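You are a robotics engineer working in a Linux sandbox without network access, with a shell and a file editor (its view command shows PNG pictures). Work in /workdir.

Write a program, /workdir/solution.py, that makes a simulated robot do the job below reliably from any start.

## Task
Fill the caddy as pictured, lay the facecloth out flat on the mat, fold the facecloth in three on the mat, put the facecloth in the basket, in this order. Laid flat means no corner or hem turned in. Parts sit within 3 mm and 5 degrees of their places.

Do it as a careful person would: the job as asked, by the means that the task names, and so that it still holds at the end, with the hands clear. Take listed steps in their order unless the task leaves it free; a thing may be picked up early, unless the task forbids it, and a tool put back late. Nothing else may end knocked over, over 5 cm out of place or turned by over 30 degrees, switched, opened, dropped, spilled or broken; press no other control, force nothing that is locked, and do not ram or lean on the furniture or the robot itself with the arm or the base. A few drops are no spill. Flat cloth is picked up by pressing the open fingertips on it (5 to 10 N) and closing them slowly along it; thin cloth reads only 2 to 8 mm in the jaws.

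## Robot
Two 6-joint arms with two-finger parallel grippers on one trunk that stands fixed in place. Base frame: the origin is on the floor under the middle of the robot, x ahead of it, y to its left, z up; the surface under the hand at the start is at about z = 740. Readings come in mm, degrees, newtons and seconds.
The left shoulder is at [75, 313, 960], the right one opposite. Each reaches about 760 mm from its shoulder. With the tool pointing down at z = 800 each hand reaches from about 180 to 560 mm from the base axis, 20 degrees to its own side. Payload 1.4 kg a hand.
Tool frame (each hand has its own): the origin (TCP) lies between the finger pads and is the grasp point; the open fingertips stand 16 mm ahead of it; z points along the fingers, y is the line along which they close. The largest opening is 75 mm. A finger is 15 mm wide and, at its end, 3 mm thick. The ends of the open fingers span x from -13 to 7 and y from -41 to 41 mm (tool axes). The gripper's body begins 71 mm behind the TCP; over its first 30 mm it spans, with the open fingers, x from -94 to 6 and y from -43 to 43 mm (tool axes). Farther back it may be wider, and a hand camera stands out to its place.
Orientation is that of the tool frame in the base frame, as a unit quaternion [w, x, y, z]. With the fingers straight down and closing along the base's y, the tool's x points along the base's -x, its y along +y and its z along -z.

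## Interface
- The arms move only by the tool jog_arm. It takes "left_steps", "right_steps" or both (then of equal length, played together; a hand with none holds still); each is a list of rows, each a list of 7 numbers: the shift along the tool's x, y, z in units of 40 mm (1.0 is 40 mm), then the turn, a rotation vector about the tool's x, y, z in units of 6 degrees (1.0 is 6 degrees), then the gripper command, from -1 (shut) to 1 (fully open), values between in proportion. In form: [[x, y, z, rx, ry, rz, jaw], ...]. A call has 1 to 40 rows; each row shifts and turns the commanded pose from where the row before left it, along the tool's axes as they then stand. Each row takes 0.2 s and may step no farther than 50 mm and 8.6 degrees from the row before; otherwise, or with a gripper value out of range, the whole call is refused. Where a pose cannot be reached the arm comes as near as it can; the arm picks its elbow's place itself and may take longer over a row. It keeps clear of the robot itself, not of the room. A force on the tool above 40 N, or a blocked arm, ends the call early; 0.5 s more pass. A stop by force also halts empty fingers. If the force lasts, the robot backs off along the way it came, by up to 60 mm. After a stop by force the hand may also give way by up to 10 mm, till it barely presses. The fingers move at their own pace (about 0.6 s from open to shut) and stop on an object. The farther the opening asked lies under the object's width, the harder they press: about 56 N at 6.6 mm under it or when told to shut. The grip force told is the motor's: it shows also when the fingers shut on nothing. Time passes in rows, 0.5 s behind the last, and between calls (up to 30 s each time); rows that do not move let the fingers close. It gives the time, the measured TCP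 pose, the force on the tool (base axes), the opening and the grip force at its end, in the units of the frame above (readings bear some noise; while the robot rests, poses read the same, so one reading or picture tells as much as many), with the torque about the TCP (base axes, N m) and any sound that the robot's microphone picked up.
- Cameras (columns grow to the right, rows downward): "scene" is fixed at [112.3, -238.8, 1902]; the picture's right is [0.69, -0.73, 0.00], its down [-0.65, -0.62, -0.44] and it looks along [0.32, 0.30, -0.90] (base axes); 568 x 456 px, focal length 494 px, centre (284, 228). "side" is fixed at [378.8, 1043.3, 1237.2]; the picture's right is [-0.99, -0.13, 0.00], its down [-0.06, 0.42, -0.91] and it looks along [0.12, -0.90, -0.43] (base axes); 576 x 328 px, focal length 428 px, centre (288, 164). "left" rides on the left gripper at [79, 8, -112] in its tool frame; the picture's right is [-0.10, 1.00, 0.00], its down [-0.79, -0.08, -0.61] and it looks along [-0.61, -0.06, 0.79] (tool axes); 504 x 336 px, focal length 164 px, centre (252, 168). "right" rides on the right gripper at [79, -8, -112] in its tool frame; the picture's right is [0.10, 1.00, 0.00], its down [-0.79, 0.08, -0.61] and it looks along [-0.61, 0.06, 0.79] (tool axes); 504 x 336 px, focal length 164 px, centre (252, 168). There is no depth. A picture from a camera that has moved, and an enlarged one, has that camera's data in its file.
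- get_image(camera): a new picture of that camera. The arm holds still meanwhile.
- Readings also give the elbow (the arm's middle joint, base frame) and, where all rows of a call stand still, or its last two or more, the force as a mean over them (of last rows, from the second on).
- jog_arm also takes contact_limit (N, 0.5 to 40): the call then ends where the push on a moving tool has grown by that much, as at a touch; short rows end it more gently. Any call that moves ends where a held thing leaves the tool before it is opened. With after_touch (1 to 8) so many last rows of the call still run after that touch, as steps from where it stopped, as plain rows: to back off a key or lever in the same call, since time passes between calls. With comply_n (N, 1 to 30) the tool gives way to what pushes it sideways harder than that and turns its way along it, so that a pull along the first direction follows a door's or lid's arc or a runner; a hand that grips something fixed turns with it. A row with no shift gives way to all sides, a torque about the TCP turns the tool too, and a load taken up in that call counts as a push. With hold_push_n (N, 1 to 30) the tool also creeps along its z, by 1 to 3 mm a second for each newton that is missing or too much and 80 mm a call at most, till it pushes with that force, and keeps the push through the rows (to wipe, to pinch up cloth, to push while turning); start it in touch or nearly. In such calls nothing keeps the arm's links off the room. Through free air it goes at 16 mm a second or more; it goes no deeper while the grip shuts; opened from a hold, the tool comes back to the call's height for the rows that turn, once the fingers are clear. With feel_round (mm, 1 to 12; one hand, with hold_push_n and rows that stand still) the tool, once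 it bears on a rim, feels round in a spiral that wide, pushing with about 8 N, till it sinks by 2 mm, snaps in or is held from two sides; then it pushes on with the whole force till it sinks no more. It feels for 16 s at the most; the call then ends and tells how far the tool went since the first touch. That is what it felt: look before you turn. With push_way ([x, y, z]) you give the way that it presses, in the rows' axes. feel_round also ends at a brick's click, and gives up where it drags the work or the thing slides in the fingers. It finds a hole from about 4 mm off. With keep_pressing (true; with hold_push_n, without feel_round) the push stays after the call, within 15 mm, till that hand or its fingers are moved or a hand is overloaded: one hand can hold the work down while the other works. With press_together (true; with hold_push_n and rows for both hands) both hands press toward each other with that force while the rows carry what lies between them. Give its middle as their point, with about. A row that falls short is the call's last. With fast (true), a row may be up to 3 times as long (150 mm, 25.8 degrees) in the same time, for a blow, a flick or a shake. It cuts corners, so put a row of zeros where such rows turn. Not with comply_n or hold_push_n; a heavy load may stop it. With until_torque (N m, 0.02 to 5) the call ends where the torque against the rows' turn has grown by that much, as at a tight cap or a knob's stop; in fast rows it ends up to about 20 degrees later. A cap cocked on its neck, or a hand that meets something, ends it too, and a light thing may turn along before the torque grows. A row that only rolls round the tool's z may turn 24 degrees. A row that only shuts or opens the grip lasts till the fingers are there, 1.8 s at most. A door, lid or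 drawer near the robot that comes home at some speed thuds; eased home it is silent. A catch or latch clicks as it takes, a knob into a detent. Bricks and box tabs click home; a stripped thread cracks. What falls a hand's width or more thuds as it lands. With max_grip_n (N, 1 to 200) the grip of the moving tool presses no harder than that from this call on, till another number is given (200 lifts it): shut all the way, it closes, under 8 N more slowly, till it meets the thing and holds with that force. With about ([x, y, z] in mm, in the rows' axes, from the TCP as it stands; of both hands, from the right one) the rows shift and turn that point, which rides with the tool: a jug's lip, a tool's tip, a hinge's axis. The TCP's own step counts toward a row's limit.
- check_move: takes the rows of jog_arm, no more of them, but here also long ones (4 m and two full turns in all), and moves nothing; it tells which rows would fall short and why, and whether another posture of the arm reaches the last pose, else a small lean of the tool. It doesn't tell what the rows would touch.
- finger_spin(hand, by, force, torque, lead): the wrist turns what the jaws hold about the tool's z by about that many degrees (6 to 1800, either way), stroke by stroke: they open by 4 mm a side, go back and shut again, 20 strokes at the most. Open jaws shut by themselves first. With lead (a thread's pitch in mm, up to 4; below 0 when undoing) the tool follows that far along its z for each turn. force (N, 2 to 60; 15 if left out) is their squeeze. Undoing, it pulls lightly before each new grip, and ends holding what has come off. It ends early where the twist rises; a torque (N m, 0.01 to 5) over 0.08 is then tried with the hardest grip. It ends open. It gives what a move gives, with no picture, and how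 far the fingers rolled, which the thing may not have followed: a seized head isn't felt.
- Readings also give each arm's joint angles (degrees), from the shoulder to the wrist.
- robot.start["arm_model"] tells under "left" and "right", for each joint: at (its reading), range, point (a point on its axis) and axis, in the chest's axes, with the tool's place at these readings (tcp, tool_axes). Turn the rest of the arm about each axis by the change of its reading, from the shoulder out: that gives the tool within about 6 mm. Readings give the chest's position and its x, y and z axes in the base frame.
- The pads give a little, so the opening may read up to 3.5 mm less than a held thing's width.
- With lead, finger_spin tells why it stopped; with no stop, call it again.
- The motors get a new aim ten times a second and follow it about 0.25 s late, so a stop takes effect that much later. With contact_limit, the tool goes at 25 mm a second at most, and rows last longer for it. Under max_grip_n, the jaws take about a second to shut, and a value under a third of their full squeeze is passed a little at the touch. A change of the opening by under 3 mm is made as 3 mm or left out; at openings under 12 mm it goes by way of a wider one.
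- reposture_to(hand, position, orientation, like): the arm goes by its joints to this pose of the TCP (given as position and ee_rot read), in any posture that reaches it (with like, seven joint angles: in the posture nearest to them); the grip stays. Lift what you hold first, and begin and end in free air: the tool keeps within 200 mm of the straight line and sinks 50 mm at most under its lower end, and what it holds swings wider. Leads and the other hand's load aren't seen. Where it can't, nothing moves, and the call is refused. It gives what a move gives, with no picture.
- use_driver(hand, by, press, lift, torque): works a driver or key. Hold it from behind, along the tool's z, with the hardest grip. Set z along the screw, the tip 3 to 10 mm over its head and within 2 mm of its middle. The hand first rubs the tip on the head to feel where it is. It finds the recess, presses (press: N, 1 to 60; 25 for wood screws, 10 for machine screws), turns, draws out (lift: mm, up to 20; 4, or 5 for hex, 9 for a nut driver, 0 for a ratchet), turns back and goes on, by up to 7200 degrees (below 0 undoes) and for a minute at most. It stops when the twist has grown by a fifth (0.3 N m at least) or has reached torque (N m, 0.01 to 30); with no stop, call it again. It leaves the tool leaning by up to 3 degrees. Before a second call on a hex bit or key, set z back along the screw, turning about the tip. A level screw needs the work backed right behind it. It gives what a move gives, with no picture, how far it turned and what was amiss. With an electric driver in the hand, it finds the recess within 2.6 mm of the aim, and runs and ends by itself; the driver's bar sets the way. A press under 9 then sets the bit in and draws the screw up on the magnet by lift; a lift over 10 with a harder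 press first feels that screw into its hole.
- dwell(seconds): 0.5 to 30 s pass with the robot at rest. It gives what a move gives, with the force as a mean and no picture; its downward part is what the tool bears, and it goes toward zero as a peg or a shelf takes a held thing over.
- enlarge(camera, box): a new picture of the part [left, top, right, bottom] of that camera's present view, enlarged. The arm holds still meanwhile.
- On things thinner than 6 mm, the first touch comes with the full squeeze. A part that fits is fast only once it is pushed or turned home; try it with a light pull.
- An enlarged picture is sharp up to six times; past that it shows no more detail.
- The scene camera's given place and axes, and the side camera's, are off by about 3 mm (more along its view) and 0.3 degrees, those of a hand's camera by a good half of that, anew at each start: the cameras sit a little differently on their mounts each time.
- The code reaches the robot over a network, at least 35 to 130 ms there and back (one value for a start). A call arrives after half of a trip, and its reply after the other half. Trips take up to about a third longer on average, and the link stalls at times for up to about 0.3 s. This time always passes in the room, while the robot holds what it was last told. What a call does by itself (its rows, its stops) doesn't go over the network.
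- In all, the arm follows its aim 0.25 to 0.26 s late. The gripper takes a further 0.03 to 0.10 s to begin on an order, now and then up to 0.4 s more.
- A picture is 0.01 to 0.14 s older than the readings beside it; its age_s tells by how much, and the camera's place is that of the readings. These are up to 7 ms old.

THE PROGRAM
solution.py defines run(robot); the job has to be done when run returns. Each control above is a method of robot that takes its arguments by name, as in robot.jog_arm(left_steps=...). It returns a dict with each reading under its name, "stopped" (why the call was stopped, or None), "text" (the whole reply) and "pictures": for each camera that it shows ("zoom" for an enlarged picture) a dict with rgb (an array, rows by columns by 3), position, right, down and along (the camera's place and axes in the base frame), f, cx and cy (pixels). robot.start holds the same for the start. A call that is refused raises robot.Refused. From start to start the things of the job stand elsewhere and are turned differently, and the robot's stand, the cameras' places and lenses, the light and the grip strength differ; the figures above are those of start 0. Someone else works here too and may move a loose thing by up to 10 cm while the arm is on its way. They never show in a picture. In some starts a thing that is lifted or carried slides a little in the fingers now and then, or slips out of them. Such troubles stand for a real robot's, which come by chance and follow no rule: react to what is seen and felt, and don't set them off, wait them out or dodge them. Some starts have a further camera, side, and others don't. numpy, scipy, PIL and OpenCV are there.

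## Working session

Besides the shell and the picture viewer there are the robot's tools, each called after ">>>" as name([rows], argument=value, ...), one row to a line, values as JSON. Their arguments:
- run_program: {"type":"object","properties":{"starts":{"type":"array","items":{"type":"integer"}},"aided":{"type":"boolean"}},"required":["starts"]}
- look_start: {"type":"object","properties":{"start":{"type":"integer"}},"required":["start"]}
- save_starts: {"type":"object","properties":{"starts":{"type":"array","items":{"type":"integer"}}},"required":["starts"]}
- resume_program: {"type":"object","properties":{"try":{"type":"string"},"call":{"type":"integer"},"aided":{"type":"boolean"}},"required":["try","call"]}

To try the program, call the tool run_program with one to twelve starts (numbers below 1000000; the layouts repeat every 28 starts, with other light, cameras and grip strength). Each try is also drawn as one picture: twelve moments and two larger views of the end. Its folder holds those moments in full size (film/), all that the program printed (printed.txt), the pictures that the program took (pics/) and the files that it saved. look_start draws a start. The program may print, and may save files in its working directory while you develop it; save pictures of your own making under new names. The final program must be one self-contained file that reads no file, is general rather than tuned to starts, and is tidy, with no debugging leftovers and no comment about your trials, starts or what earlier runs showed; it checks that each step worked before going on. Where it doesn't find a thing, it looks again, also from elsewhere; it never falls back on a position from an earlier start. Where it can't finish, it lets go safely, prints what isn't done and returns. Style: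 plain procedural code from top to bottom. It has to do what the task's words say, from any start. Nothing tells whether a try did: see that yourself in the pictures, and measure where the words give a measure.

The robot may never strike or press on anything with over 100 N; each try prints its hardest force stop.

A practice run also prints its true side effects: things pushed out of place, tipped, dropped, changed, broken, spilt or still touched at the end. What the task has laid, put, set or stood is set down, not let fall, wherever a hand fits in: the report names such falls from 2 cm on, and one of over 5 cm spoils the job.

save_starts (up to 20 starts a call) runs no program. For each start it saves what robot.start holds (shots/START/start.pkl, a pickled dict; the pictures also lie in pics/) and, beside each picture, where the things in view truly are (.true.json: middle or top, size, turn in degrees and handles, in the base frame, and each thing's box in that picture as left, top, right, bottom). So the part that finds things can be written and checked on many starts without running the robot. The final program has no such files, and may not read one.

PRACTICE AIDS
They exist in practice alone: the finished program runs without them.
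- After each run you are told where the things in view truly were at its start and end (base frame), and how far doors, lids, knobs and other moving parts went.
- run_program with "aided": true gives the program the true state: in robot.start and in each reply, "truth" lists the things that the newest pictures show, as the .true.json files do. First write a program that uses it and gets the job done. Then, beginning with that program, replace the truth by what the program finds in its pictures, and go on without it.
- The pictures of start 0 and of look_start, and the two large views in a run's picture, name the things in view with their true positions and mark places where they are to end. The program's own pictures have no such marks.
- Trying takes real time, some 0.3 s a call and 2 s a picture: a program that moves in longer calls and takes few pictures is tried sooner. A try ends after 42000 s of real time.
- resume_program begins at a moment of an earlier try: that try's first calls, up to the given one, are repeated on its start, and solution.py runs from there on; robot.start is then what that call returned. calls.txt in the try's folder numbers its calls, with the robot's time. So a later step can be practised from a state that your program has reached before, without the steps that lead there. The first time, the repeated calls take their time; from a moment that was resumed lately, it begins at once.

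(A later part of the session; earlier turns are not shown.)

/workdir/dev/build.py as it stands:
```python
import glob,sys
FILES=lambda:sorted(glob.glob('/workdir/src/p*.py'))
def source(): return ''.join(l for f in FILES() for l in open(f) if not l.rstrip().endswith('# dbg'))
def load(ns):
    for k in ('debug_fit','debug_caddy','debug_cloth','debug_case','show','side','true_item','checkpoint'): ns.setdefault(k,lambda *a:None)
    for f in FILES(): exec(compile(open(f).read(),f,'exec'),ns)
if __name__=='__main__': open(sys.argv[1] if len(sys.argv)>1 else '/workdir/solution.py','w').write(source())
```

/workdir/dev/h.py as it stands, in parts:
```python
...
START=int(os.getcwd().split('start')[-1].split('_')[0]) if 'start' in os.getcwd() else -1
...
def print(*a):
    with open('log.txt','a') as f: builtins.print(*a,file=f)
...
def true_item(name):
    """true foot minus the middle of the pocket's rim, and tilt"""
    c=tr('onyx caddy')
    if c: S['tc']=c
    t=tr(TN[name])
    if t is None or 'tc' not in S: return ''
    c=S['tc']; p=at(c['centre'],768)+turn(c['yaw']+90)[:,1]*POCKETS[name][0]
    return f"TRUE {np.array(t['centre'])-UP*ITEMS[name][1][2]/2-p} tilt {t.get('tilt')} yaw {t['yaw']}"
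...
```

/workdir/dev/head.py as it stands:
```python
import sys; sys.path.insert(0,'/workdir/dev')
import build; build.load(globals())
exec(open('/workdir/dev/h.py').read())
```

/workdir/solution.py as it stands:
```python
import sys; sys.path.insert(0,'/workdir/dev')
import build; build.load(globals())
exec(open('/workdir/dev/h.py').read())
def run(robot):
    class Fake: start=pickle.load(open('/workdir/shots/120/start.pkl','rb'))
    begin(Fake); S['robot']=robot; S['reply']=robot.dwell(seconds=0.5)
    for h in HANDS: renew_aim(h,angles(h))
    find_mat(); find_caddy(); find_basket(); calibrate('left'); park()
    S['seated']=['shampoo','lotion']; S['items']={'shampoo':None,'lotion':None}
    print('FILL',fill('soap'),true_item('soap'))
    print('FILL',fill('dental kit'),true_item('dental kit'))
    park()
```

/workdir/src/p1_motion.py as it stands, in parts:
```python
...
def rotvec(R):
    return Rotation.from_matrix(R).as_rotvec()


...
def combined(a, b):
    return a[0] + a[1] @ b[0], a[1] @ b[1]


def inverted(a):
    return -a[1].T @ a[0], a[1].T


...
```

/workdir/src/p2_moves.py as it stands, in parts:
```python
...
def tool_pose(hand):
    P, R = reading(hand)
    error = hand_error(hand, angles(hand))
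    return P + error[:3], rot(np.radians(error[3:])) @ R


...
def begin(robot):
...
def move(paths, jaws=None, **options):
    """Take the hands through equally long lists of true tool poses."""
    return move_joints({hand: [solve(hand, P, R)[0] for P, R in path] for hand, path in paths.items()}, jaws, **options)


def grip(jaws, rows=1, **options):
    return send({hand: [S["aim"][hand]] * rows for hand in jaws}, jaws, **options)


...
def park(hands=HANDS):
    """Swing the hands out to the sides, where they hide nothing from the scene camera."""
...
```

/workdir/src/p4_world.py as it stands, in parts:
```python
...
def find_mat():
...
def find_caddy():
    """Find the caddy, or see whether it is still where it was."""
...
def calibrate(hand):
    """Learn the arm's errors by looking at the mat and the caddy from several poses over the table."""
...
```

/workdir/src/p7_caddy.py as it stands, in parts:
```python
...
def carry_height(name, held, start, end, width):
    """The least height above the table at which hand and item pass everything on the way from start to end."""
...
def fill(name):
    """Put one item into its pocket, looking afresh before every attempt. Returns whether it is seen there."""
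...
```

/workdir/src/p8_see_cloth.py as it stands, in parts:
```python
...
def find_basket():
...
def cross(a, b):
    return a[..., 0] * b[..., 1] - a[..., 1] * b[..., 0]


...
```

```bash
cd /workdir && cat dev/head.py > solution.py && cat >> solution.py <<'EOF'
rng=np.random.default_rng(START)
names=list(ITEMS); victims={names[START%4],names[(START+1+START//4%3)%4]}
_carry=carry
def carry(name,held,goal,width):
    if name not in victims: return _carry(name,held,goal,width)
    victims.discard(name)
    start=combined(tool_pose('left'),held); height=carry_height(name,held,start,goal,width)
    (P0,R0),(P1,R1)=[combined((at(p[0],TABLE+height),p[1]),inverted(held)) for p in (start,goal)]
    s=rng.uniform(0.05,0.75); P=P0+s*(P1-P0); R=R0@rot(s*rotvec(R0.T@R1))
    tilt=rot(R[:,1]*np.radians(-24*1)) if rng.random()<0.5 else rot(np.cross(UP,R[:,1])*np.radians(rng.choice([-28,28])))
    move({'left':[(P0,R0),(P,R),(P,tilt@R)]},speed=120); grip({'left':70},3); print('DROP',name,round(s,2),true_item(name))
    return False
def run(robot):
    begin(robot); find_mat(); find_caddy(); find_basket(); calibrate('left'); park()
    for n in ITEMS: print('FILL',n,fill(n),true_item(n),S['reply']['clock'])
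    park()
EOF
```

```text
(no output)
```

>>> run_program(starts=[150,151,152,153,154,155,156,157], aided=true)

```text
start 150: the program ran to its end; ended at 247 s after 210 calls; force stops 0; side effects: none; picture: runs/023_start150/film.png
truly, at the start (base frame, mm): orange shampoo bottle middle [436.0, 312.0, 778.0], turned -81.0 degrees; white lotion bottle middle [511.0, 362.0, 778.0], turned 28.0 degrees; pink soap pack middle [624.0, 441.0, 764.0], turned 46.0 degrees; blue dental kit middle [412.0, 250.0, 782.0], turned -94.0 degrees; facecloth middle [395.0, -350.0, 761.0], its own corners [[418.0, -336.0, 743.0], [425.0, -442.0, 755.0], [298.0, -463.0, 749.0], [395.0, -217.0, 743.0]], 32% lying open; mat top [520.0, 10.0, 744.0], turned -90.0 degrees; basket top [667.0, -367.0, 744.0], turned -89.0 degrees
truly, at the end (base frame, mm): orange shampoo bottle middle [598.0, 372.0, 784.0], turned 5.0 degrees; white lotion bottle middle [598.0, 330.0, 784.0], turned 12.0 degrees; pink soap pack middle [598.0, 290.0, 770.0], turned 90.0 degrees; blue dental kit middle [599.0, 249.0, 788.0], turned -90.0 degrees; facecloth middle [395.0, -350.0, 761.0], its own corners [[418.0, -336.0, 743.0], [425.0, -442.0, 755.0], [298.0, -463.0, 749.0], [395.0, -217.0, 743.0]], 32% lying open; mat top [520.0, 10.0, 744.0], turned -90.0 degrees; basket top [667.0, -367.0, 744.0], turned -89.0 degrees; spectacle case middle [445.0, -735.0, 753.0], turned -4.0 degrees; perfume middle [525.0, -650.0, 753.0], turned 2.0 degrees

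start 151: the program ran to its end; ended at 381 s after 268 calls; force stops 0; side effects: none; picture: runs/023_start151/film.png
truly, at the start (base frame, mm): orange shampoo bottle middle [533.0, 408.0, 778.0], turned 8.0 degrees; white lotion bottle middle [392.0, 451.0, 778.0], turned 127.0 degrees; pink soap pack middle [506.0, 479.0, 764.0], turned 87.0 degrees; blue dental kit middle [358.0, 265.0, 782.0], turned -89.0 degrees; facecloth middle [399.0, -287.0, 760.0], its own corners [[425.0, -275.0, 743.0], [418.0, -372.0, 744.0], [336.0, -417.0, 769.0], [385.0, -153.0, 743.0]], 32% lying open; mat top [520.0, 60.0, 744.0], turned -90.0 degrees; basket top [595.0, -327.0, 744.0], turned -90.0 degrees; onyx caddy middle [600.0, 360.0, 754.0], turned -90.0 degrees; basket middle [595.0, -327.0, 756.0], turned -90.0 degrees
truly, at the end (base frame, mm): orange shampoo bottle middle [599.0, 421.0, 784.0], turned 2.0 degrees; white lotion bottle middle [599.0, 381.0, 784.0], turned -88.0 degrees; pink soap pack middle [599.0, 340.0, 770.0], turned 90.0 degrees; blue dental kit middle [400.0, 63.0, 754.0], turned -24.0 degrees; facecloth middle [399.0, -287.0, 760.0], its own corners [[425.0, -275.0, 743.0], [418.0, -372.0, 744.0], [336.0, -417.0, 769.0], [385.0, -153.0, 743.0]], 32% lying open; mat top [520.0, 60.0, 744.0], turned -90.0 degrees; basket top [595.0, -327.0, 744.0], turned -90.0 degrees; spectacle case middle [445.0, -685.0, 753.0], turned -4.0 degrees; mailer left front ear middle [383.0, -879.0, 741.0], turned to -0.0 degrees (shut 90.0, open 0.0); perfume middle [525.0, -600.0, 753.0], turned 2.0 degrees
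truly, parts that move: mailer left front ear turns from 90 (shut) to 0 (open) degrees: -0 at the start, -0 to -0 on the way, -0 at the end

start 152: the program ran to its end; ended at 694 s after 539 calls; force stops 0; side effects: none; picture: runs/023_start152/film.png
truly, at the start (base frame, mm): orange shampoo bottle middle [384.0, 428.0, 778.0], turned -178.0 degrees; white lotion bottle middle [451.0, 434.0, 778.0], turned 108.0 degrees; pink soap pack middle [428.0, 353.0, 764.0], turned 71.0 degrees; blue dental kit middle [326.0, 352.0, 782.0], turned -95.0 degrees; facecloth middle [407.0, -243.0, 763.0], its own corners [[417.0, -245.0, 742.0], [364.0, -334.0, 745.0], [326.0, -343.0, 743.0], [435.0, -111.0, 743.0]], 28% lying open; mat top [470.0, 110.0, 744.0], turned -90.0 degrees; basket top [575.0, -284.0, 744.0], turned -84.0 degrees; onyx caddy middle [550.0, 410.0, 754.0], turned -90.0 degrees; basket middle [575.0, -284.0, 756.0], turned -84.0 degrees
truly, at the end (base frame, mm): orange shampoo bottle middle [549.0, 473.0, 784.0], turned -31.0 degrees; white lotion bottle middle [549.0, 432.0, 784.0], turned -42.0 degrees; pink soap pack middle [550.0, 390.0, 770.0], turned 90.0 degrees; blue dental kit middle [550.0, 349.0, 788.0], turned -89.0 degrees; facecloth middle [407.0, -243.0, 763.0], its own corners [[417.0, -245.0, 742.0], [364.0, -334.0, 745.0], [326.0, -343.0, 743.0], [435.0, -111.0, 743.0]], 28% lying open; mat top [470.0, 110.0, 744.0], turned -90.0 degrees; basket top [575.0, -284.0, 744.0], turned -84.0 degrees; spectacle case middle [395.0, -635.0, 753.0], turned -4.0 degrees; mailer left front ear middle [333.0, -829.0, 741.0], turned to -0.0 degrees (shut 90.0, open 0.0); mailer left inner wall middle [422.0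, -751.0, 741.0], turned to 0.0 degrees (shut 90.0, open 0.0); perfume middle [475.0, -550.0, 753.0], turned 2.0 degrees; mailer left outer wall middle [422.0, -820.0, 741.0], turned to -0.0 degrees (shut 90.0, open 0.0)
truly, parts that move: mailer left outer wall turns from 90 (shut) to 0 (open) degrees: -0 at the start, -0 to -0 on the way, -0 at the end; mailer left inner wall turns from 90 (shut) to 0 (open) degrees: 0 at the start, 0 to 0 on the way, 0 at the end; mailer left wall top turns from 90 (shut) to 0 (open) degrees: 0 at the start, 0 to 0 on the way, 0 at the end; mailer left front ear turns from 90 (shut) to 0 (open) degrees: -0 at the start, -0 to -0 on the way, -0 at the end

start 153: the program ran to its end; ended at 493 s after 371 calls; force stops 0; side effects: none; picture: runs/023_start153/film.png
truly, at the start (base frame, mm): orange shampoo bottle middle [507.0, 272.0, 778.0], turned -128.0 degrees; white lotion bottle middle [340.0, 234.0, 778.0], turned 34.0 degrees; pink soap pack middle [469.0, 330.0, 764.0], turned -121.0 degrees; blue dental kit middle [479.0, 221.0, 782.0], turned -108.0 degrees; facecloth middle [463.0, -360.0, 762.0], its own corners [[478.0, -358.0, 742.0], [480.0, -455.0, 743.0], [479.0, -490.0, 743.0], [395.0, -241.0, 743.0]], 30% lying open; mat top [520.0, 10.0, 744.0], turned -90.0 degrees; basket top [640.0, -382.0, 744.0], turned -94.0 degrees; onyx caddy middle [600.0, 310.0, 754.0], turned -90.0 degrees
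truly, at the end (base frame, mm): orange shampoo bottle middle [599.0, 372.0, 784.0], turned 41.0 degrees; white lotion bottle middle [600.0, 331.0, 784.0], turned -31.0 degrees; pink soap pack middle [600.0, 290.0, 770.0], turned -90.0 degrees; blue dental kit middle [600.0, 249.0, 788.0], turned -90.0 degrees; facecloth middle [463.0, -360.0, 762.0], its own corners [[478.0, -358.0, 742.0], [480.0, -455.0, 743.0], [479.0, -490.0, 743.0], [395.0, -241.0, 743.0]], 30% lying open; mat top [520.0, 10.0, 744.0], turned -90.0 degrees; basket top [640.0, -382.0, 744.0], turned -94.0 degrees; spectacle case middle [445.0, -735.0, 753.0], turned -4.0 degrees; perfume middle [525.0, -650.0, 753.0], turned 2.0 degrees

start 154: the program ran to its end; ended at 369 s after 274 calls; force stops 0; side effects: none; picture: runs/023_start154/film.png
truly, at the start (base frame, mm): orange shampoo bottle middle [356.0, 324.0, 778.0], turned -154.0 degrees; white lotion bottle middle [462.0, 382.0, 778.0], turned -120.0 degrees; pink soap pack middle [320.0, 178.0, 764.0], turned -6.0 degrees; blue dental kit middle [454.0, 224.0, 782.0], turned -89.0 degrees; facecloth middle [369.0, -428.0, 762.0], its own corners [[387.0, -430.0, 743.0], [365.0, -522.0, 744.0], [399.0, -446.0, 801.0], [360.0, -295.0, 743.0]], 27% lying open; mat top [470.0, -40.0, 744.0], turned -90.0 degrees; basket top [564.0, -407.0, 744.0], turned -95.0 degrees; onyx caddy middle [550.0, 260.0, 754.0], turned -90.0 degrees
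truly, at the end (base frame, mm): orange shampoo bottle middle [549.0, 321.0, 784.0], turned -153.0 degrees; white lotion bottle middle [549.0, 281.0, 784.0], turned 138.0 degrees; pink soap pack middle [401.0, 21.0, 753.0], turned 64.0 degrees; blue dental kit middle [550.0, 199.0, 788.0], turned -90.0 degrees; facecloth middle [369.0, -428.0, 762.0], its own corners [[387.0, -430.0, 743.0], [365.0, -522.0, 744.0], [399.0, -446.0, 801.0], [360.0, -295.0, 743.0]], 27% lying open; mat top [470.0, -40.0, 744.0], turned -90.0 degrees; basket top [564.0, -407.0, 744.0], turned -95.0 degrees; spectacle case middle [395.0, -785.0, 753.0], turned -4.0 degrees; perfume middle [475.0, -700.0, 753.0], turned 2.0 degrees

start 155: the program ran to its end; ended at 319 s after 254 calls; force stops 0; side effects: none; picture: runs/023_start155/film.png
truly, at the start (base frame, mm): orange shampoo bottle middle [305.0, 412.0, 778.0], turned 150.0 degrees; white lotion bottle middle [376.0, 336.0, 778.0], turned 69.0 degrees; pink soap pack middle [450.0, 318.0, 764.0], turned 168.0 degrees; blue dental kit middle [381.0, 226.0, 782.0], turned -84.0 degrees; facecloth middle [353.0, -370.0, 758.0], its own corners [[375.0, -368.0, 743.0], [351.0, -461.0, 743.0], [278.0, -495.0, 746.0], [339.0, -233.0, 743.0]], 36% lying open; mat top [470.0, 10.0, 744.0], turned -90.0 degrees; basket top [591.0, -402.0, 744.0], turned -92.0 degrees; onyx caddy middle [550.0, 310.0, 754.0], turned -90.0 degrees
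truly, at the end (base frame, mm): orange shampoo bottle middle [550.0, 371.0, 784.0], turned 129.0 degrees; white lotion bottle middle [549.0, 332.0, 784.0], turned 55.0 degrees; pink soap pack middle [550.0, 290.0, 770.0], turned 90.0 degrees; blue dental kit middle [550.0, 249.0, 788.0], turned -90.0 degrees; facecloth middle [353.0, -370.0, 758.0], its own corners [[375.0, -368.0, 743.0], [351.0, -461.0, 743.0], [278.0, -495.0, 746.0], [339.0, -233.0, 743.0]], 36% lying open; mat top [470.0, 10.0, 744.0], turned -90.0 degrees; basket top [591.0, -402.0, 744.0], turned -92.0 degrees; spectacle case middle [395.0, -735.0, 753.0], turned -4.0 degrees; perfume middle [475.0, -650.0, 753.0], turned 2.0 degrees

start 156: the program ran to its end; ended at 328 s after 256 calls; force stops 0; side effects: none; picture: runs/023_start156/film.png
truly, at the start (base frame, mm): orange shampoo bottle middle [428.0, 269.0, 778.0], turned 77.0 degrees; white lotion bottle middle [479.0, 369.0, 778.0], turned 1.0 degrees; pink soap pack middle [384.0, 329.0, 764.0], turned -69.0 degrees; blue dental kit middle [359.0, 264.0, 782.0], turned -78.0 degrees; facecloth middle [435.0, -358.0, 761.0], its own corners [[450.0, -361.0, 742.0], [417.0, -453.0, 743.0], [375.0, -480.0, 747.0], [418.0, -224.0, 743.0]], 30% lying open; mat top [470.0, 10.0, 744.0], turned -90.0 degrees; basket top [588.0, -360.0, 744.0], turned -92.0 degrees; onyx caddy middle [550.0, 310.0, 754.0], turned -90.0 degrees; basket middle [588.0, -360.0, 756.0], turned -92.0 degrees
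truly, at the end (base frame, mm): orange shampoo bottle middle [550.0, 372.0, 784.0], turned -49.0 degrees; white lotion bottle middle [550.0, 332.0, 784.0], turned 91.0 degrees; pink soap pack middle [550.0, 290.0, 770.0], turned 90.0 degrees; blue dental kit middle [551.0, 250.0, 788.0], turned -90.0 degrees; facecloth middle [435.0, -358.0, 761.0], its own corners [[450.0, -361.0, 742.0], [417.0, -453.0, 743.0], [375.0, -480.0, 747.0], [418.0, -224.0, 743.0]], 30% lying open; mat top [470.0, 10.0, 744.0], turned -90.0 degrees; basket top [588.0, -360.0, 744.0], turned -92.0 degrees; spectacle case middle [395.0, -735.0, 753.0], turned -4.0 degrees; perfume middle [475.0, -650.0, 753.0], turned 2.0 degrees

start 157: the program ran to its end; ended at 341 s after 290 calls; force stops 0; side effects: none; picture: runs/023_start157/film.png
truly, at the start (base frame, mm): orange shampoo bottle middle [442.0, 368.0, 778.0], turned 79.0 degrees; white lotion bottle middle [305.0, 490.0, 778.0], turned 147.0 degrees; pink soap pack middle [413.0, 493.0, 764.0], turned 115.0 degrees; blue dental kit middle [314.0, 357.0, 782.0], turned -61.0 degrees; facecloth middle [400.0, -274.0, 760.0], its own corners [[423.0, -266.0, 743.0], [426.0, -367.0, 752.0], [297.0, -378.0, 745.0], [397.0, -143.0, 743.0]], 35% lying open; mat top [470.0, 110.0, 744.0], turned -90.0 degrees; basket top [600.0, -316.0, 744.0], turned -91.0 degrees; onyx caddy middle [550.0, 410.0, 754.0], turned -90.0 degrees
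truly, at the end (base frame, mm): orange shampoo bottle middle [549.0, 472.0, 784.0], turned 73.0 degrees; white lotion bottle middle [549.0, 432.0, 784.0], turned -106.0 degrees; pink soap pack middle [550.0, 390.0, 771.0], turned 90.0 degrees; blue dental kit middle [549.0, 349.0, 788.0], turned -90.0 degrees; facecloth middle [400.0, -274.0, 760.0], its own corners [[423.0, -266.0, 743.0], [426.0, -367.0, 752.0], [297.0, -378.0, 745.0], [397.0, -143.0, 743.0]], 35% lying open; mat top [470.0, 110.0, 744.0], turned -90.0 degrees; basket top [600.0, -316.0, 744.0], turned -91.0 degrees; spectacle case middle [395.0, -635.0, 753.0], turned -4.0 degrees; mailer left front ear middle [333.0, -829.0, 741.0], turned to -0.0 degrees (shut 90.0, open 0.0); mailer left inner wall middle [423.0, -751.0, 741.0], turned to 0.0 degrees (shut 90.0, open 0.0); perfume middle [475.0, -550.0, 753.0], turned 2.0 degrees; mailer left wall top middle [423.0, -785.0, 741.0], turned to 0.0 degrees (shut 90.0, open 0.0); mailer left outer wall middle [423.0, -820.0, 741.0], turned to -0.0 degrees (shut 90.0, open 0.0)
truly, parts that move: mailer left front ear turns from 90 (shut) to 0 (open) degrees: -0 at the start, -0 to -0 on the way, -0 at the end; mailer left inner wall turns from 90 (shut) to 0 (open) degrees: 0 at the start, 0 to 0 on the way, 0 at the end; mailer left outer wall turns from 90 (shut) to 0 (open) degrees: -0 at the start, -0 to -0 on the way, -0 at the end; mailer left wall top turns from 90 (shut) to 0 (open) degrees: 0 at the start, 0 to 0 on the way, 0 at the end
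```

```bash
cd /workdir && for s in 151 152 153 154; do echo "== $s"; grep -E "^(DROP|PLAN|NOT TAKEN|NO STEP|SET DOWN|TAKE OUT|FILL|STOPPED|BLOCKED|seated|carry)" runs/023_start$s/log.txt | cut -c1-175 | uniq -w 30 -c | head -60; done
```

```text
== 151
      1 PLAN shampoo True 15 19 [610.7 425.  746. ] True 21.2
      1 carry 45 None 27.0 TRUE [ 0.   0.  17.5] tilt 1 yaw 4.0
      1 seated shampoo (array([-0. , -0.6, -0.9]), array([-0.3,  0.1, -0.1])) TRUE [ -1.   -1.  -22.5] tilt 0 yaw 3.0
      1 FILL shampoo True TRUE [ -1.   -1.  -22.5] tilt 0 yaw 3.0 52.5
      1 PLAN lotion True 30 19 [610.7 384.  746. ] True 57.3
      1 DROP lotion 0.39 TRUE [-168.    28.   -52.5] tilt 90 yaw 108.0
      1 PLAN lotion False 18 42 [410.5 182.2 744. ] True 78.7
      1 NOT TAKEN TRUE [-101.    25.   -52.5] tilt 90 yaw 99.0
      1 PLAN lotion False 10 42 [410.5 182.2 744. ] True 88.2
      1 SET DOWN
      1 carry 45 None 27.3 TRUE [-201.  -205.    17.5] tilt 1 yaw -102.0
      1 PLAN lotion True -15 19 [610.7 384.  746. ] True 120.2
      1 carry 45 None 27.0 TRUE [ 0.  -3.  21.5] tilt 0 yaw -88.0
      1 seated lotion (array([ 0. ,  0. , -0.8]), array([-0.4,  0.1,  0.1])) TRUE [ -1.    0.  -22.5] tilt 0 yaw -88.0
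      1 FILL lotion True TRUE [ -1.    0.  -22.5] tilt 0 yaw -88.0 153.2
      1 PLAN soap True -1 19 [610.8 344.  746. ] True 157.9
      1 carry 100 None 17.4 TRUE [-2.  0. 74.] tilt 0 yaw 90.0
      1 seated soap (array([ 0.2, -0.7, -1.4]), array([ 0.2,  1.1, -0.6])) TRUE [ -1.  -1. -22.] tilt 0 yaw 90.0
      1 FILL soap True TRUE [ -1.  -1. -22.] tilt 0 yaw 90.0 191.0
      1 PLAN dental kit True 1 19 [610.8 303.  746. ] True 196.0
      1 DROP dental kit 0.55 TRUE [-185.   -30.   -60.5] tilt 90 yaw -57.0
      1 PLAN dental kit False 21 0 [395.2  22.6 754. ] False 217.6
      1 SET DOWN
      1 carry 45 None 24.2 TRUE [-197.  -236.   -19.5] tilt 90 yaw 161.0
      1 PLAN dental kit True -111 19 [610.8 303.  746. ] True 246.4
      1 NOT TAKEN TRUE [-200.  -237.   -56.5] tilt 90 yaw -24.0
      1 PLAN dental kit True -111 19 [610.8 303.  746. ] True 260.0
      1 NOT TAKEN TRUE [-200.  -237.   -56.5] tilt 90 yaw -24.0
      1 PLAN dental kit True -111 19 [610.8 303.  746. ] True 273.2
      1 NOT TAKEN TRUE [-200.  -237.   -56.5] tilt 90 yaw -24.0
      1 PLAN dental kit True -111 19 [610.8 303.  746. ] True 286.7
      1 NOT TAKEN TRUE [-200.  -237.   -56.5] tilt 90 yaw -24.0
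      1 PLAN dental kit True -111 19 [610.8 303.  746. ] True 300.0
      1 NOT TAKEN TRUE [-200.  -237.   -56.5] tilt 90 yaw -24.0
      1 PLAN dental kit True -111 19 [610.8 303.  746. ] True 313.6
      1 NOT TAKEN TRUE [-200.  -237.   -56.5] tilt 90 yaw -24.0
      1 PLAN dental kit True -111 19 [610.8 303.  746. ] True 327.1
      1 NOT TAKEN TRUE [-200.  -237.   -56.5] tilt 90 yaw -24.0
      1 PLAN dental kit True -111 19 [610.8 303.  746. ] True 340.7
      1 NOT TAKEN TRUE [-200.  -237.   -56.5] tilt 90 yaw -24.0
      1 PLAN dental kit True -111 19 [610.8 303.  746. ] True 354.3
      1 NOT TAKEN TRUE [-200.  -237.   -56.5] tilt 90 yaw -24.0
      1 PLAN dental kit True -111 19 [610.8 303.  746. ] True 367.8
      1 NOT TAKEN TRUE [-200.  -237.   -56.5] tilt 90 yaw -24.0
      1 FILL dental kit False TRUE [-200.  -237.   -56.5] tilt 90 yaw -24.0 374.7
== 152
      1 PLAN shampoo True 15 19 [551.7 470.4 746. ] True 20.7
      1 DROP shampoo 0.2 TRUE [-231.  -105.   -52.5] tilt 90 yaw 121.0
      1 PLAN shampoo False 30 0 [454.2 188.3 758. ] False 46.7
      1 SET DOWN
      1 carry 60 None 27.0 TRUE [ -99.  -239.    -4.5] tilt 90 yaw -178.0
      1 PLAN shampoo False -86 42 [402.5 166.8 744. ] True 81.2
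      1 SET DOWN
      1 carry 45 None 27.1 TRUE [-153.  -300.     8.5] tilt 1 yaw -58.0
      1 PLAN shampoo True -15 19 [551.7 470.4 746. ] True 118.8
      1 NOT TAKEN TRUE [-150.  -302.   -24.5] tilt 0 yaw -56.0
      1 PLAN shampoo True -15 19 [551.7 470.4 746. ] True 135.3
      1 carry 45 None 27.1 TRUE [ 1.  -3.  18.5] tilt 1 yaw -31.0
      1 seated shampoo (array([ 0.3,  0.7, -1.2]), array([-0.2,  0.3,  0.4])) TRUE [ -1.    1.  -22.5] tilt 0 yaw -31.0
      1 FILL shampoo True TRUE [ -1.    1.  -22.5] tilt 0 yaw -31.0 163.7
      1 PLAN soap False -20 5 [452.5 226.8 744. ] True 167.7
      1 SET DOWN
      1 carry 45 None 17.6 TRUE [ -99. -161.   20.] tilt 1 yaw 89.0
      1 PLAN lotion False -14 0 [387.2  11.5 758. ] False 193.5
      1 SET DOWN
      1 carry 100 None 27.1 TRUE [-149.  -378.    36.5] tilt 90 yaw -24.0
      1 PLAN lotion False 67 36 [352.5  46.8 744. ] True 230.6
      1 SET DOWN
      1 carry 45 None 27.1 TRUE [-204.  -376.     9.5] tilt 2 yaw -86.0
      1 PLAN lotion True -45 12 [551.9 429.4 746. ] True 266.9
      1 carry 75 None 27.1 TRUE [ 7.   0.  61.5] tilt 2 yaw -42.0
      1 seated lotion (array([-0.8,  1.4, -1.2]), array([0.5, 0.9, 0.6])) TRUE [ -1.    1.  -22.5] tilt 0 yaw -42.0
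      1 FILL lotion True TRUE [ -1.    1.  -22.5] tilt 0 yaw -42.0 300.1
      1 PLAN soap True -1 12 [552.2 389.4 746. ] True 309.9
      1 carry 45 None 17.6 TRUE [ 4. -4. 23.] tilt 1 yaw 90.0
      1 seated soap (array([-0.1, -0.3, -0.6]), array([ 0. , -0.3,  0.2])) TRUE [  0.  -1. -22.] tilt 0 yaw 90.0
      1 FILL soap True TRUE [  0.  -1. -22.] tilt 0 yaw 90.0 340.9
      1 PLAN dental kit False -79 36 [352.5  46.8 744. ] True 350.9
      1 SET DOWN
      1 DROP dental kit 0.08 TRUE [-220.   -88.   -56.5] tilt 90 yaw -85.0
      1 PLAN dental kit False -80 36 [352.5  46.8 744. ] True 378.4
      1 SET DOWN
      1 carry 45 None 23.8 TRUE [-199.  -300.    23.5] tilt 1 yaw -42.0
      1 PLAN dental kit True -35 12 [552.4 348.4 746. ] True 406.9
      1 NOT TAKEN TRUE [-199.  -302.   -24.5] tilt 0 yaw -40.0
      1 PLAN dental kit True 45 12 [552.4 348.4 746. ] True 425.8
      1 carry 45 None 19.2 TRUE [-2.  -3.  23.5] tilt 1 yaw -90.0
      1 BLOCKED [-4.7 -3.4  5.3]
      1 BLOCKED [-2.5 -2.   6.4]
      1 BLOCKED [-3.1 -4.1  7.4]
      1 BLOCKED [ 0.5 -2.   7.9]
      1 BLOCKED [ 4.  -3.6  7.5]
      1 SET DOWN
      1 carry 45 None 19.2 TRUE [-203.  -297.    16.5] tilt 4 yaw -90.0
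      1 PLAN dental kit True 42 12 [552.4 348.4 746. ] True 536.2
      1 NOT TAKEN TRUE [-205.  -296.   -24.5] tilt 0 yaw -90.0
      1 PLAN dental kit True -99 12 [552.4 348.4 746. ] True 547.6
      1 NOT TAKEN TRUE [-202.  -296.   -24.5] tilt 0 yaw -93.0
      1 PLAN dental kit True -101 12 [552.4 348.4 746. ] True 567.9
      1 NOT TAKEN TRUE [-199.  -296.   -24.5] tilt 0 yaw -95.0
      1 PLAN dental kit True -102 12 [552.4 348.4 746. ] True 587.8
      1 NOT TAKEN TRUE [-198.  -296.   -24.5] tilt 0 yaw -98.0
      1 PLAN dental kit True -104 12 [552.4 348.4 746. ] True 606.7
      1 NOT TAKEN TRUE [-198.  -296.   -24.5] tilt 0 yaw -100.0
      1 PLAN dental kit True -104 12 [552.4 348.4 746. ] True 625.8
      1 STOPPED 639.1 fell short 1 {'left': (array([362.4,  56. , 841.6]), array([ 39.8,  31.1,  95.8,  47.7,  79.3, -58.4]), [0.6, -0.4, 22.7], [[40.0, 36.0, 99.0, 43.0, 79.0, -59.0]
== 153
      1 PLAN shampoo True 30 19 [598.3 376.7 746. ] True 21.3
      1 DROP shampoo 0.7 TRUE [-33.  -22.   -2.5] tilt 44 yaw -147.0
      1 PLAN shampoo False 55 0 [381.9 -20.7 758. ] False 44.6
      1 SET DOWN
      1 carry 120 None 27.2 TRUE [-199.  -361.    54.5] tilt 90 yaw 153.0
      1 PLAN shampoo False 63 36 [399.5 133.6 744. ] True 78.2
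      1 SET DOWN
      1 carry 45 None 27.2 TRUE [-207.  -241.    11.5] tilt 2 yaw 2.0
      1 PLAN shampoo True -30 19 [598.3 376.7 746. ] True 109.8
      1 carry 100 None 27.2 TRUE [ 3.  -7.  76.5] tilt 1 yaw 40.0
      1 seated shampoo (array([ 0.1,  0.1, -0.6]), array([-0.2, -0.3,  0.2])) TRUE [ -1.    0.  -22.5] tilt 0 yaw 41.0
      1 FILL shampoo True TRUE [ -1.    0.  -22.5] tilt 0 yaw 41.0 144.1
      1 PLAN lotion True -15 19 [598.5 335.7 746. ] True 148.8
      1 DROP lotion 0.65 TRUE [-124.   -36.   -52.5] tilt 90 yaw 88.0
      1 PLAN soap False -33 5 [449.5 133.6 744. ] True 172.7
      1 SET DOWN
      1 carry 100 None 17.7 TRUE [-148. -163.   75.] tilt 1 yaw -90.0
      1 PLAN lotion False -2 42 [399.5  13.6 744. ] True 203.9
      1 SET DOWN
      1 carry 120 None 27.2 TRUE [-201.  -322.    90.5] tilt 2 yaw -76.0
      1 PLAN lotion True -45 19 [598.5 335.7 746. ] True 238.9
      1 carry 75 None 27.0 TRUE [ 0.  -5.  50.5] tilt 1 yaw -32.0
      1 seated lotion (array([-0.6,  0.3, -0. ]), array([-0.4, -0.1,  0.5])) TRUE [ -1.    1.  -22.5] tilt 0 yaw -31.0
      1 FILL lotion True TRUE [ -1.    1.  -22.5] tilt 0 yaw -31.0 274.0
      1 PLAN soap True 0 19 [598.7 295.7 746. ] True 278.7
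      1 carry 100 None 17.7 TRUE [ 0. -2. 77.] tilt 1 yaw -89.0
      1 seated soap (array([-0.8, -0.8, -0.3]), array([-0.3,  0.8, -0.4])) TRUE [ -1.  -1. -22.] tilt 0 yaw -90.0
      1 FILL soap True TRUE [ -1.  -1. -22.] tilt 0 yaw -90.0 311.4
      1 PLAN dental kit True -17 19 [598.9 254.7 746. ] True 316.3
      1 carry 45 None 19.2 TRUE [ 0.  -7.  24.5] tilt 1 yaw -91.0
      1 BLOCKED [-0.  -2.1  5. ]
      1 BLOCKED [-0.6 -2.3  7.3]
      1 BLOCKED [11.2 -2.1  7.6]
      1 BLOCKED [10.2 -1.8 12.8]
      1 BLOCKED [ 3.  -2.2  6.9]
      1 SET DOWN
      1 carry 45 None 19.2 TRUE [-200.  -121.    17.5] tilt 14 yaw -91.0
      1 PLAN dental kit True 0 19 [598.9 254.7 746. ] True 443.2
      1 carry 45 None 19.2 TRUE [ 2.  -3.  20.5] tilt 1 yaw -90.0
      1 BLOCKED [-1.9 -1.6  2. ]
      1 seated dental kit (array([ 0.5, -0.2, -2.1]), array([0.3, 0.9, 0.2])) TRUE [  0.   -1.  -22.5] tilt 0 yaw -90.0
      1 FILL dental kit True TRUE [  0.   -1.  -22.5] tilt 0 yaw -90.0 487.8
== 154
      1 PLAN shampoo True 0 5 [550.6 320.6 746. ] True 26.9
      1 carry 45 None 27.1 TRUE [ 3.   1.  19.5] tilt 1 yaw -154.0
      1 seated shampoo (array([-1.4,  0.2, -0.6]), array([ 0.5,  0.7, -0.2])) TRUE [ -1.   -1.  -22.5] tilt 0 yaw -153.0
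      1 FILL shampoo True TRUE [ -1.   -1.  -22.5] tilt 0 yaw -153.0 54.8
      1 PLAN lotion True 15 5 [550.7 279.6 746. ] True 59.5
      1 DROP lotion 0.46 TRUE [-71.  117.  -52.5] tilt 90 yaw -162.0
      1 PLAN lotion False 108 36 [351.   17.8 744. ] True 78.0
      1 SET DOWN
      1 carry 120 None 27.1 TRUE [-204.  -258.    88.5] tilt 2 yaw 93.0
      1 PLAN lotion True -45 5 [550.7 279.6 746. ] True 110.6
      1 carry 100 None 27.1 TRUE [-1.  -3.  74.5] tilt 1 yaw 137.0
      1 seated lotion (array([-2.5,  0.8, -1.1]), array([ 0.4,  1.7, -0.1])) TRUE [ -1.    0.  -22.5] tilt 0 yaw 138.0
      1 FILL lotion True TRUE [ -1.    0.  -22.5] tilt 0 yaw 138.0 142.2
      1 PLAN soap True -97 12 [550.7 239.6 746. ] True 146.7
      1 DROP soap 0.19 TRUE [-193.  -27.  -43.] tilt 90 yaw -97.0
      1 PLAN soap False -128 0 [390.3  -3.6 753. ] False 167.7
      1 SET DOWN
      1 carry 45 None 49.7 TRUE [-144. -219.   -2.] tilt 90 yaw 141.0
      1 PLAN soap False 64 36 [351.   77.8 744. ] True 198.1
      1 NOT TAKEN TRUE [-149. -220.  -39.] tilt 90 yaw 64.0
      1 PLAN soap False 64 36 [351.   77.8 744. ] True 210.3
      1 NOT TAKEN TRUE [-149. -220.  -39.] tilt 90 yaw 64.0
      1 PLAN soap False 64 36 [351.   77.8 744. ] True 222.6
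      1 NOT TAKEN TRUE [-149. -220.  -39.] tilt 90 yaw 64.0
      1 PLAN soap False 64 36 [351.   77.8 744. ] True 234.8
      1 NOT TAKEN TRUE [-149. -220.  -39.] tilt 90 yaw 64.0
      1 PLAN soap False 64 36 [351.   77.8 744. ] True 247.0
      1 NOT TAKEN TRUE [-149. -220.  -39.] tilt 90 yaw 64.0
      1 PLAN soap False 64 36 [351.   77.8 744. ] True 259.2
      1 NOT TAKEN TRUE [-149. -220.  -39.] tilt 90 yaw 64.0
      1 PLAN soap False 64 36 [351.   77.8 744. ] True 271.4
      1 NOT TAKEN TRUE [-149. -220.  -39.] tilt 90 yaw 64.0
      1 PLAN soap False 64 36 [351.   77.8 744. ] True 283.7
      1 NOT TAKEN TRUE [-149. -220.  -39.] tilt 90 yaw 64.0
      1 PLAN soap False 64 36 [351.   77.8 744. ] True 295.9
      1 NOT TAKEN TRUE [-149. -220.  -39.] tilt 90 yaw 64.0
      1 PLAN soap False 64 36 [351.   77.8 744. ] True 308.2
      1 NOT TAKEN TRUE [-149. -220.  -39.] tilt 90 yaw 64.0
      1 FILL soap False TRUE [-149. -220.  -39.] tilt 90 yaw 64.0 314.6
      1 PLAN dental kit True 0 12 [550.8 198.6 746. ] True 320.7
      1 carry 45 None 19.2 TRUE [ 2.   0.  24.5] tilt 1 yaw -89.0
      1 BLOCKED [-4.6 -7.5  3.5]
      1 seated dental kit (array([ 0.8, -0.2, -1.9]), array([0.4, 0.5, 0.1])) TRUE [  0.   -1.  -22.5] tilt 0 yaw -90.0
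      1 FILL dental kit True TRUE [  0.   -1.  -22.5] tilt 0 yaw -90.0 363.8
```

```bash
cd /workdir && echo ==152; grep -vE "^(  fits|caddy|held [0-9])" runs/023_start152/log.txt | awk '/PLAN dental kit True -35/{f=1} f' | cut -c1-190 | head -130
```

```text
==152
PLAN dental kit True -35 12 [552.4 348.4 746. ] True 406.9
sight 74 dental kit (array([355.4,  42.5, 743.9]), array([  0.,   0., 140.])) 0.48
gripped left 419.9 P [351.5  44.9 808.8] lag [0.09, 0.9, -0.45, -0.64, -0.35, -0.45] F [-1.65, 1.56, 0.73] w 24.0 21.3 
NOT TAKEN TRUE [-199.  -302.   -24.5] tilt 0 yaw -40.0
search 75 dental kit (array([353.8,  43.9, 743.8]), array([ 0. ,  0. , 44.7])) 0.67
PLAN dental kit True 45 12 [552.4 348.4 746. ] True 425.8
sight 76 dental kit (array([353.8,  44.8, 743.6]), array([ 0. ,  0. , 49.7])) 1.0
gripped left 436.0 P [349.4  42.2 807.5] lag [-0.16, 0.91, -0.12, -0.25, 0.4, 0.21] F [-0.73, 0.14, 1.16] w 19.2 17.5 
carry 45 None 19.2 TRUE [-2.  -3.  23.5] tilt 1 yaw -90.0
held change [-1.5  1.7  4.6] [-0.5  0.7  1.1] foot [-4.3 -1.2 10.5] TRUE [-12.   -7.   14.5] tilt 9 yaw -90.0
 touch [0.9 2.2 1.3]
 slid [ 0.2 -1.   1.1]
 slid [-6.2 -6.   1.3]
 right [-3.7 -2.3  2.2]
 right [-4.3 -3.   3.8]
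 right [-4.7 -3.4  5.3]
swept dental kit [-4.7 -3.4 -5.3] TRUE [-7.  -5.   0.5] tilt 1 yaw -90.0 452.1
BLOCKED [-4.7 -3.4  5.3]
held change [-0.4 -2.   1. ] [ 0.2 -0.3  0. ] foot [-4.1 -3.2 15.5] TRUE [-14.   -9.   20.5] tilt 10 yaw -89.0
 touch [1.8 4.9 3.2]
 slid [2.1 1.4 2.5]
 slid [-2.6 -3.7  2.3]
 right [-1.6 -1.1  3.2]
 right [-2.  -1.8  4.8]
 right [-2.5 -2.   6.4]
swept dental kit [-2.5 -2.  -6.4] TRUE [-5.  -2.   0.5] tilt 1 yaw -89.0 465.2
BLOCKED [-2.5 -2.   6.4]
held change [-0.   1.6  1.1] [ 0.1  0.2 -0. ] foot [-4.3 -0.7 16.3] TRUE [-14.   -6.   21.5] tilt 10 yaw -89.0
 touch [0.7 0.3 3.7]
 slid [-0.2 -0.6  3.2]
 slid [-2.9 -5.1  3.4]
 right [-2.7 -3.7  4.4]
 right [-2.9 -3.7  6. ]
 right [-3.1 -4.1  7.4]
swept dental kit [-3.1 -4.1 -7.4] TRUE [-7.  -6.   0.5] tilt 0 yaw -89.0 476.5
BLOCKED [-3.1 -4.1  7.4]
held change [ 0.4 -0.2  0.2] [-0.1 -0.1 -0.1] foot [-2.3 -3.7 19.7] TRUE [-13.   -9.   25.5] tilt 10 yaw -89.0
 touch [2.7 1.1 4.7]
 right [ 3.1 -1.1  4. ]
 right [ 0.8 -1.8  6.2]
 right [ 0.5 -2.   7.9]
swept dental kit [ 0.5 -2.  -7.9] TRUE [-3.  -4.   0.5] tilt 0 yaw -90.0 487.4
BLOCKED [ 0.5 -2.   7.9]
held change [ 0.6 -2.3 -0. ] [0.  0.1 0.3] foot [-2.4 -3.  21. ] TRUE [-12.   -8.   27.5] tilt 10 yaw -88.0
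 touch [ 9.   4.6 -2.9]
 slid [-5.7 -4.8  4.7]
 right [-0.4 -1.   4.9]
 right [-0.8 -2.5  6.9]
 right [-1.7 -2.9  8.1]
swept dental kit [-1.7 -2.9 -8.1] TRUE [-4.  -2.   0.5] tilt 1 yaw -89.0 499.5
sunk [-1.5 -2.4 -8.4] TRUE [-4.  -2.   0.5] tilt 1 yaw -89.0 [1.7, -0.3, 8.9]
after feel [ 4.  -3.6 -7.5] TRUE [-3.  -2.   0.5] tilt 1 yaw -90.0 518.7 [-0.5, 0.4, 3.3]
BLOCKED [ 4.  -3.6  7.5]
SET DOWN
carry 45 None 19.2 TRUE [-203.  -297.    16.5] tilt 4 yaw -90.0
search 82 dental kit (array([352.7,  38.4, 743.9]), array([ 0. ,  0. , 42.1])) 0.37
PLAN dental kit True 42 12 [552.4 348.4 746. ] True 536.2
sight 83 dental kit (array([353.6,  34.8, 744. ]), array([ 0. ,  0. , 40.9])) 0.07
NOT TAKEN TRUE [-205.  -296.   -24.5] tilt 0 yaw -90.0
search 84 dental kit (array([349.9,  44.9, 743.9]), array([ 0. ,  0. , 81.2])) 0.58
PLAN dental kit True -99 12 [552.4 348.4 746. ] True 547.6
sight 85 dental kit (array([349.7,  46.8, 744. ]), array([ 0.,  0., 88.])) 0.47
gripped left 561.2 P [350.4  52.7 806.6] lag [-0.16, 0.74, -0.5, -0.49, 0.16, -0.15] F [-2.54, 1.78, 0.53] w 24.1 17.8 
NOT TAKEN TRUE [-202.  -296.   -24.5] tilt 0 yaw -93.0
search 86 dental kit (array([352.4,  45.2, 743.9]), array([ 0. ,  0. , 79.3])) 0.58
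PLAN dental kit True -101 12 [552.4 348.4 746. ] True 567.9
sight 87 dental kit (array([352.2,  47.2, 744. ]), array([ 0. ,  0. , 85.5])) 0.47
gripped left 580.8 P [353.8  51.7 808.3] lag [0.16, 0.53, -0.4, -0.25, 0.22, 0.12] F [-1.14, 1.59, 0.37] w 24.1 17.8 
NOT TAKEN TRUE [-199.  -296.   -24.5] tilt 0 yaw -95.0
search 88 dental kit (array([355.2,  46.5, 744.1]), array([ 0. ,  0. , 78.2])) 0.69
PLAN dental kit True -102 12 [552.4 348.4 746. ] True 587.8
sight 89 dental kit (array([355.2,  46.7, 744. ]), array([ 0. ,  0. , 83.7])) 0.47
gripped left 599.7 P [354.7  53.1 806.1] lag [-0.21, 0.78, 0.35, -0.63, 0.48, -0.3] F [-1.14, 0.65, 1.25] w 24.1 18.5 
NOT TAKEN TRUE [-198.  -296.   -24.5] tilt 0 yaw -98.0
search 90 dental kit (array([356.2,  45.7, 743.9]), array([ 0. ,  0. , 76.4])) 0.61
PLAN dental kit True -104 12 [552.4 348.4 746. ] True 606.7
sight 91 dental kit (array([356.8,  47.4, 744. ]), array([ 0.,  0., 81.])) 0.48
gripped left 618.6 P [355.9  53.8 805.6] lag [-0.22, 0.39, 0.14, -0.37, -0.19, 0.21] F [0.5, -0.59, 0.59] w 24.0 21.4 
NOT TAKEN TRUE [-198.  -296.   -24.5] tilt 0 yaw -100.0
search 92 dental kit (array([356.9,  46.6, 744.1]), array([ 0. ,  0. , 76.3])) 0.71
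PLAN dental kit True -104 12 [552.4 348.4 746. ] True 625.8
sight 93 dental kit (array([357.,  47., 744.]), array([ 0. ,  0. , 80.1])) 0.45
FELL SHORT ['clock: 639.1', 'left_grip_width: 36.1', 'left_grip_force: 0.6', 'right_grip_width: 75.0', 'right_grip_force: 0.1']
STOPPED 639.1 fell short 1 {'left': (array([362.4,  56. , 841.6]), array([ 39.8,  31.1,  95.8,  47.7,  79.3, -58.4]), [0.6, -0.4, 22.7], [[40.0, 36.0, 99.0, 43.0, 79.0, -59.0]])}
gripped left 641.5 P [356.8  48.3 842.4] lag [-0.01, 0.59, -0.8, -0.5, 1.01, -0.3] F [-2.89, 1.41, 22.12] w 0.3 4.8 
NOT TAKEN TRUE [-196.  -297.   -25.5] tilt 1 yaw -98.0
search 94 dental kit (array([360.2,  42.6, 744. ]), array([ 0. ,  0. , -1.3])) 0.59
PLAN dental kit True -1 12 [552.4 348.4 746. ] True 648.2
FELL SHORT ['clock: 652.7', 'left_grip_width: 36.3', 'left_grip_force: 0.0', 'right_grip_width: 75.0', 'right_grip_force: 0.0']
STOPPED 652.7 fell short 17 {'left': (array([346.3,  59.2, 846.2]), array([38.8, 32.1, 93.5, 50.9, 96. , 36. ]), [-3.9, 3.8, -1.1], [[-35.0, 13.0, 99.0, 60.0, 92.0, 13.0], [-15.0, 17.0, 96.0
NOT TAKEN TRUE [-195.  -297.   -24.5] tilt 0 yaw -97.0
search 95 dental kit (array([357.5,  49. , 743.8]), array([ 0. ,  0. , -2.5])) 0.94
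PLAN dental kit True -3 12 [552.4 348.4 746. ] True 657.5
sight 96 dental kit (array([357.9,  49.9, 743.2]), array([ 0. ,  0. , -6.9])) 1.0
gripped left 668.5 P [354.2  49.7 806.1] lag [0.04, -0.68, 0.68, 0.08, -0.97, -0.54] F [1.41, -0.9, 0.29] w 19.1 21.1 
carry 45 None 19.1 TRUE [ 4.   4.  25.5] tilt 2 yaw -89.0
held change [0.4 0.7 3.1] [-0.2  0.2  0.5] foot [ 1.9  2.7 16.7] TRUE [-6.  -3.  19.5] tilt 11 yaw -89.0
 touch [ 3.6  3.9 -0.2]
 slid [ 1.2 -1.3  2.6]
 slid [ 1.  -2.4  2.8]
 right [2.8 1.2 5.8]
 right [1.7 1.6 9.8]
 right [ 0.8  1.4 12.3]
swept dental kit [  0.8   1.4 -12.3] TRUE [-1.  -1.  -8.5] tilt 1 yaw -89.0 684.4
sunk [  0.7   0.6 -23.7] TRUE [ -1.   -1.  -20.5] tilt 1 yaw -89.0 [3.0, -0.6, 1.3]
seated dental kit (array([ 0.7, -0.4, -3. ]), array([0.4, 0.5, 0.8])) TRUE [  0.   -1.  -22.5] tilt 0 yaw -89.0
FILL dental kit True TRUE [  0.   -1.  -22.5] tilt 0 yaw -89.0 689.7
```

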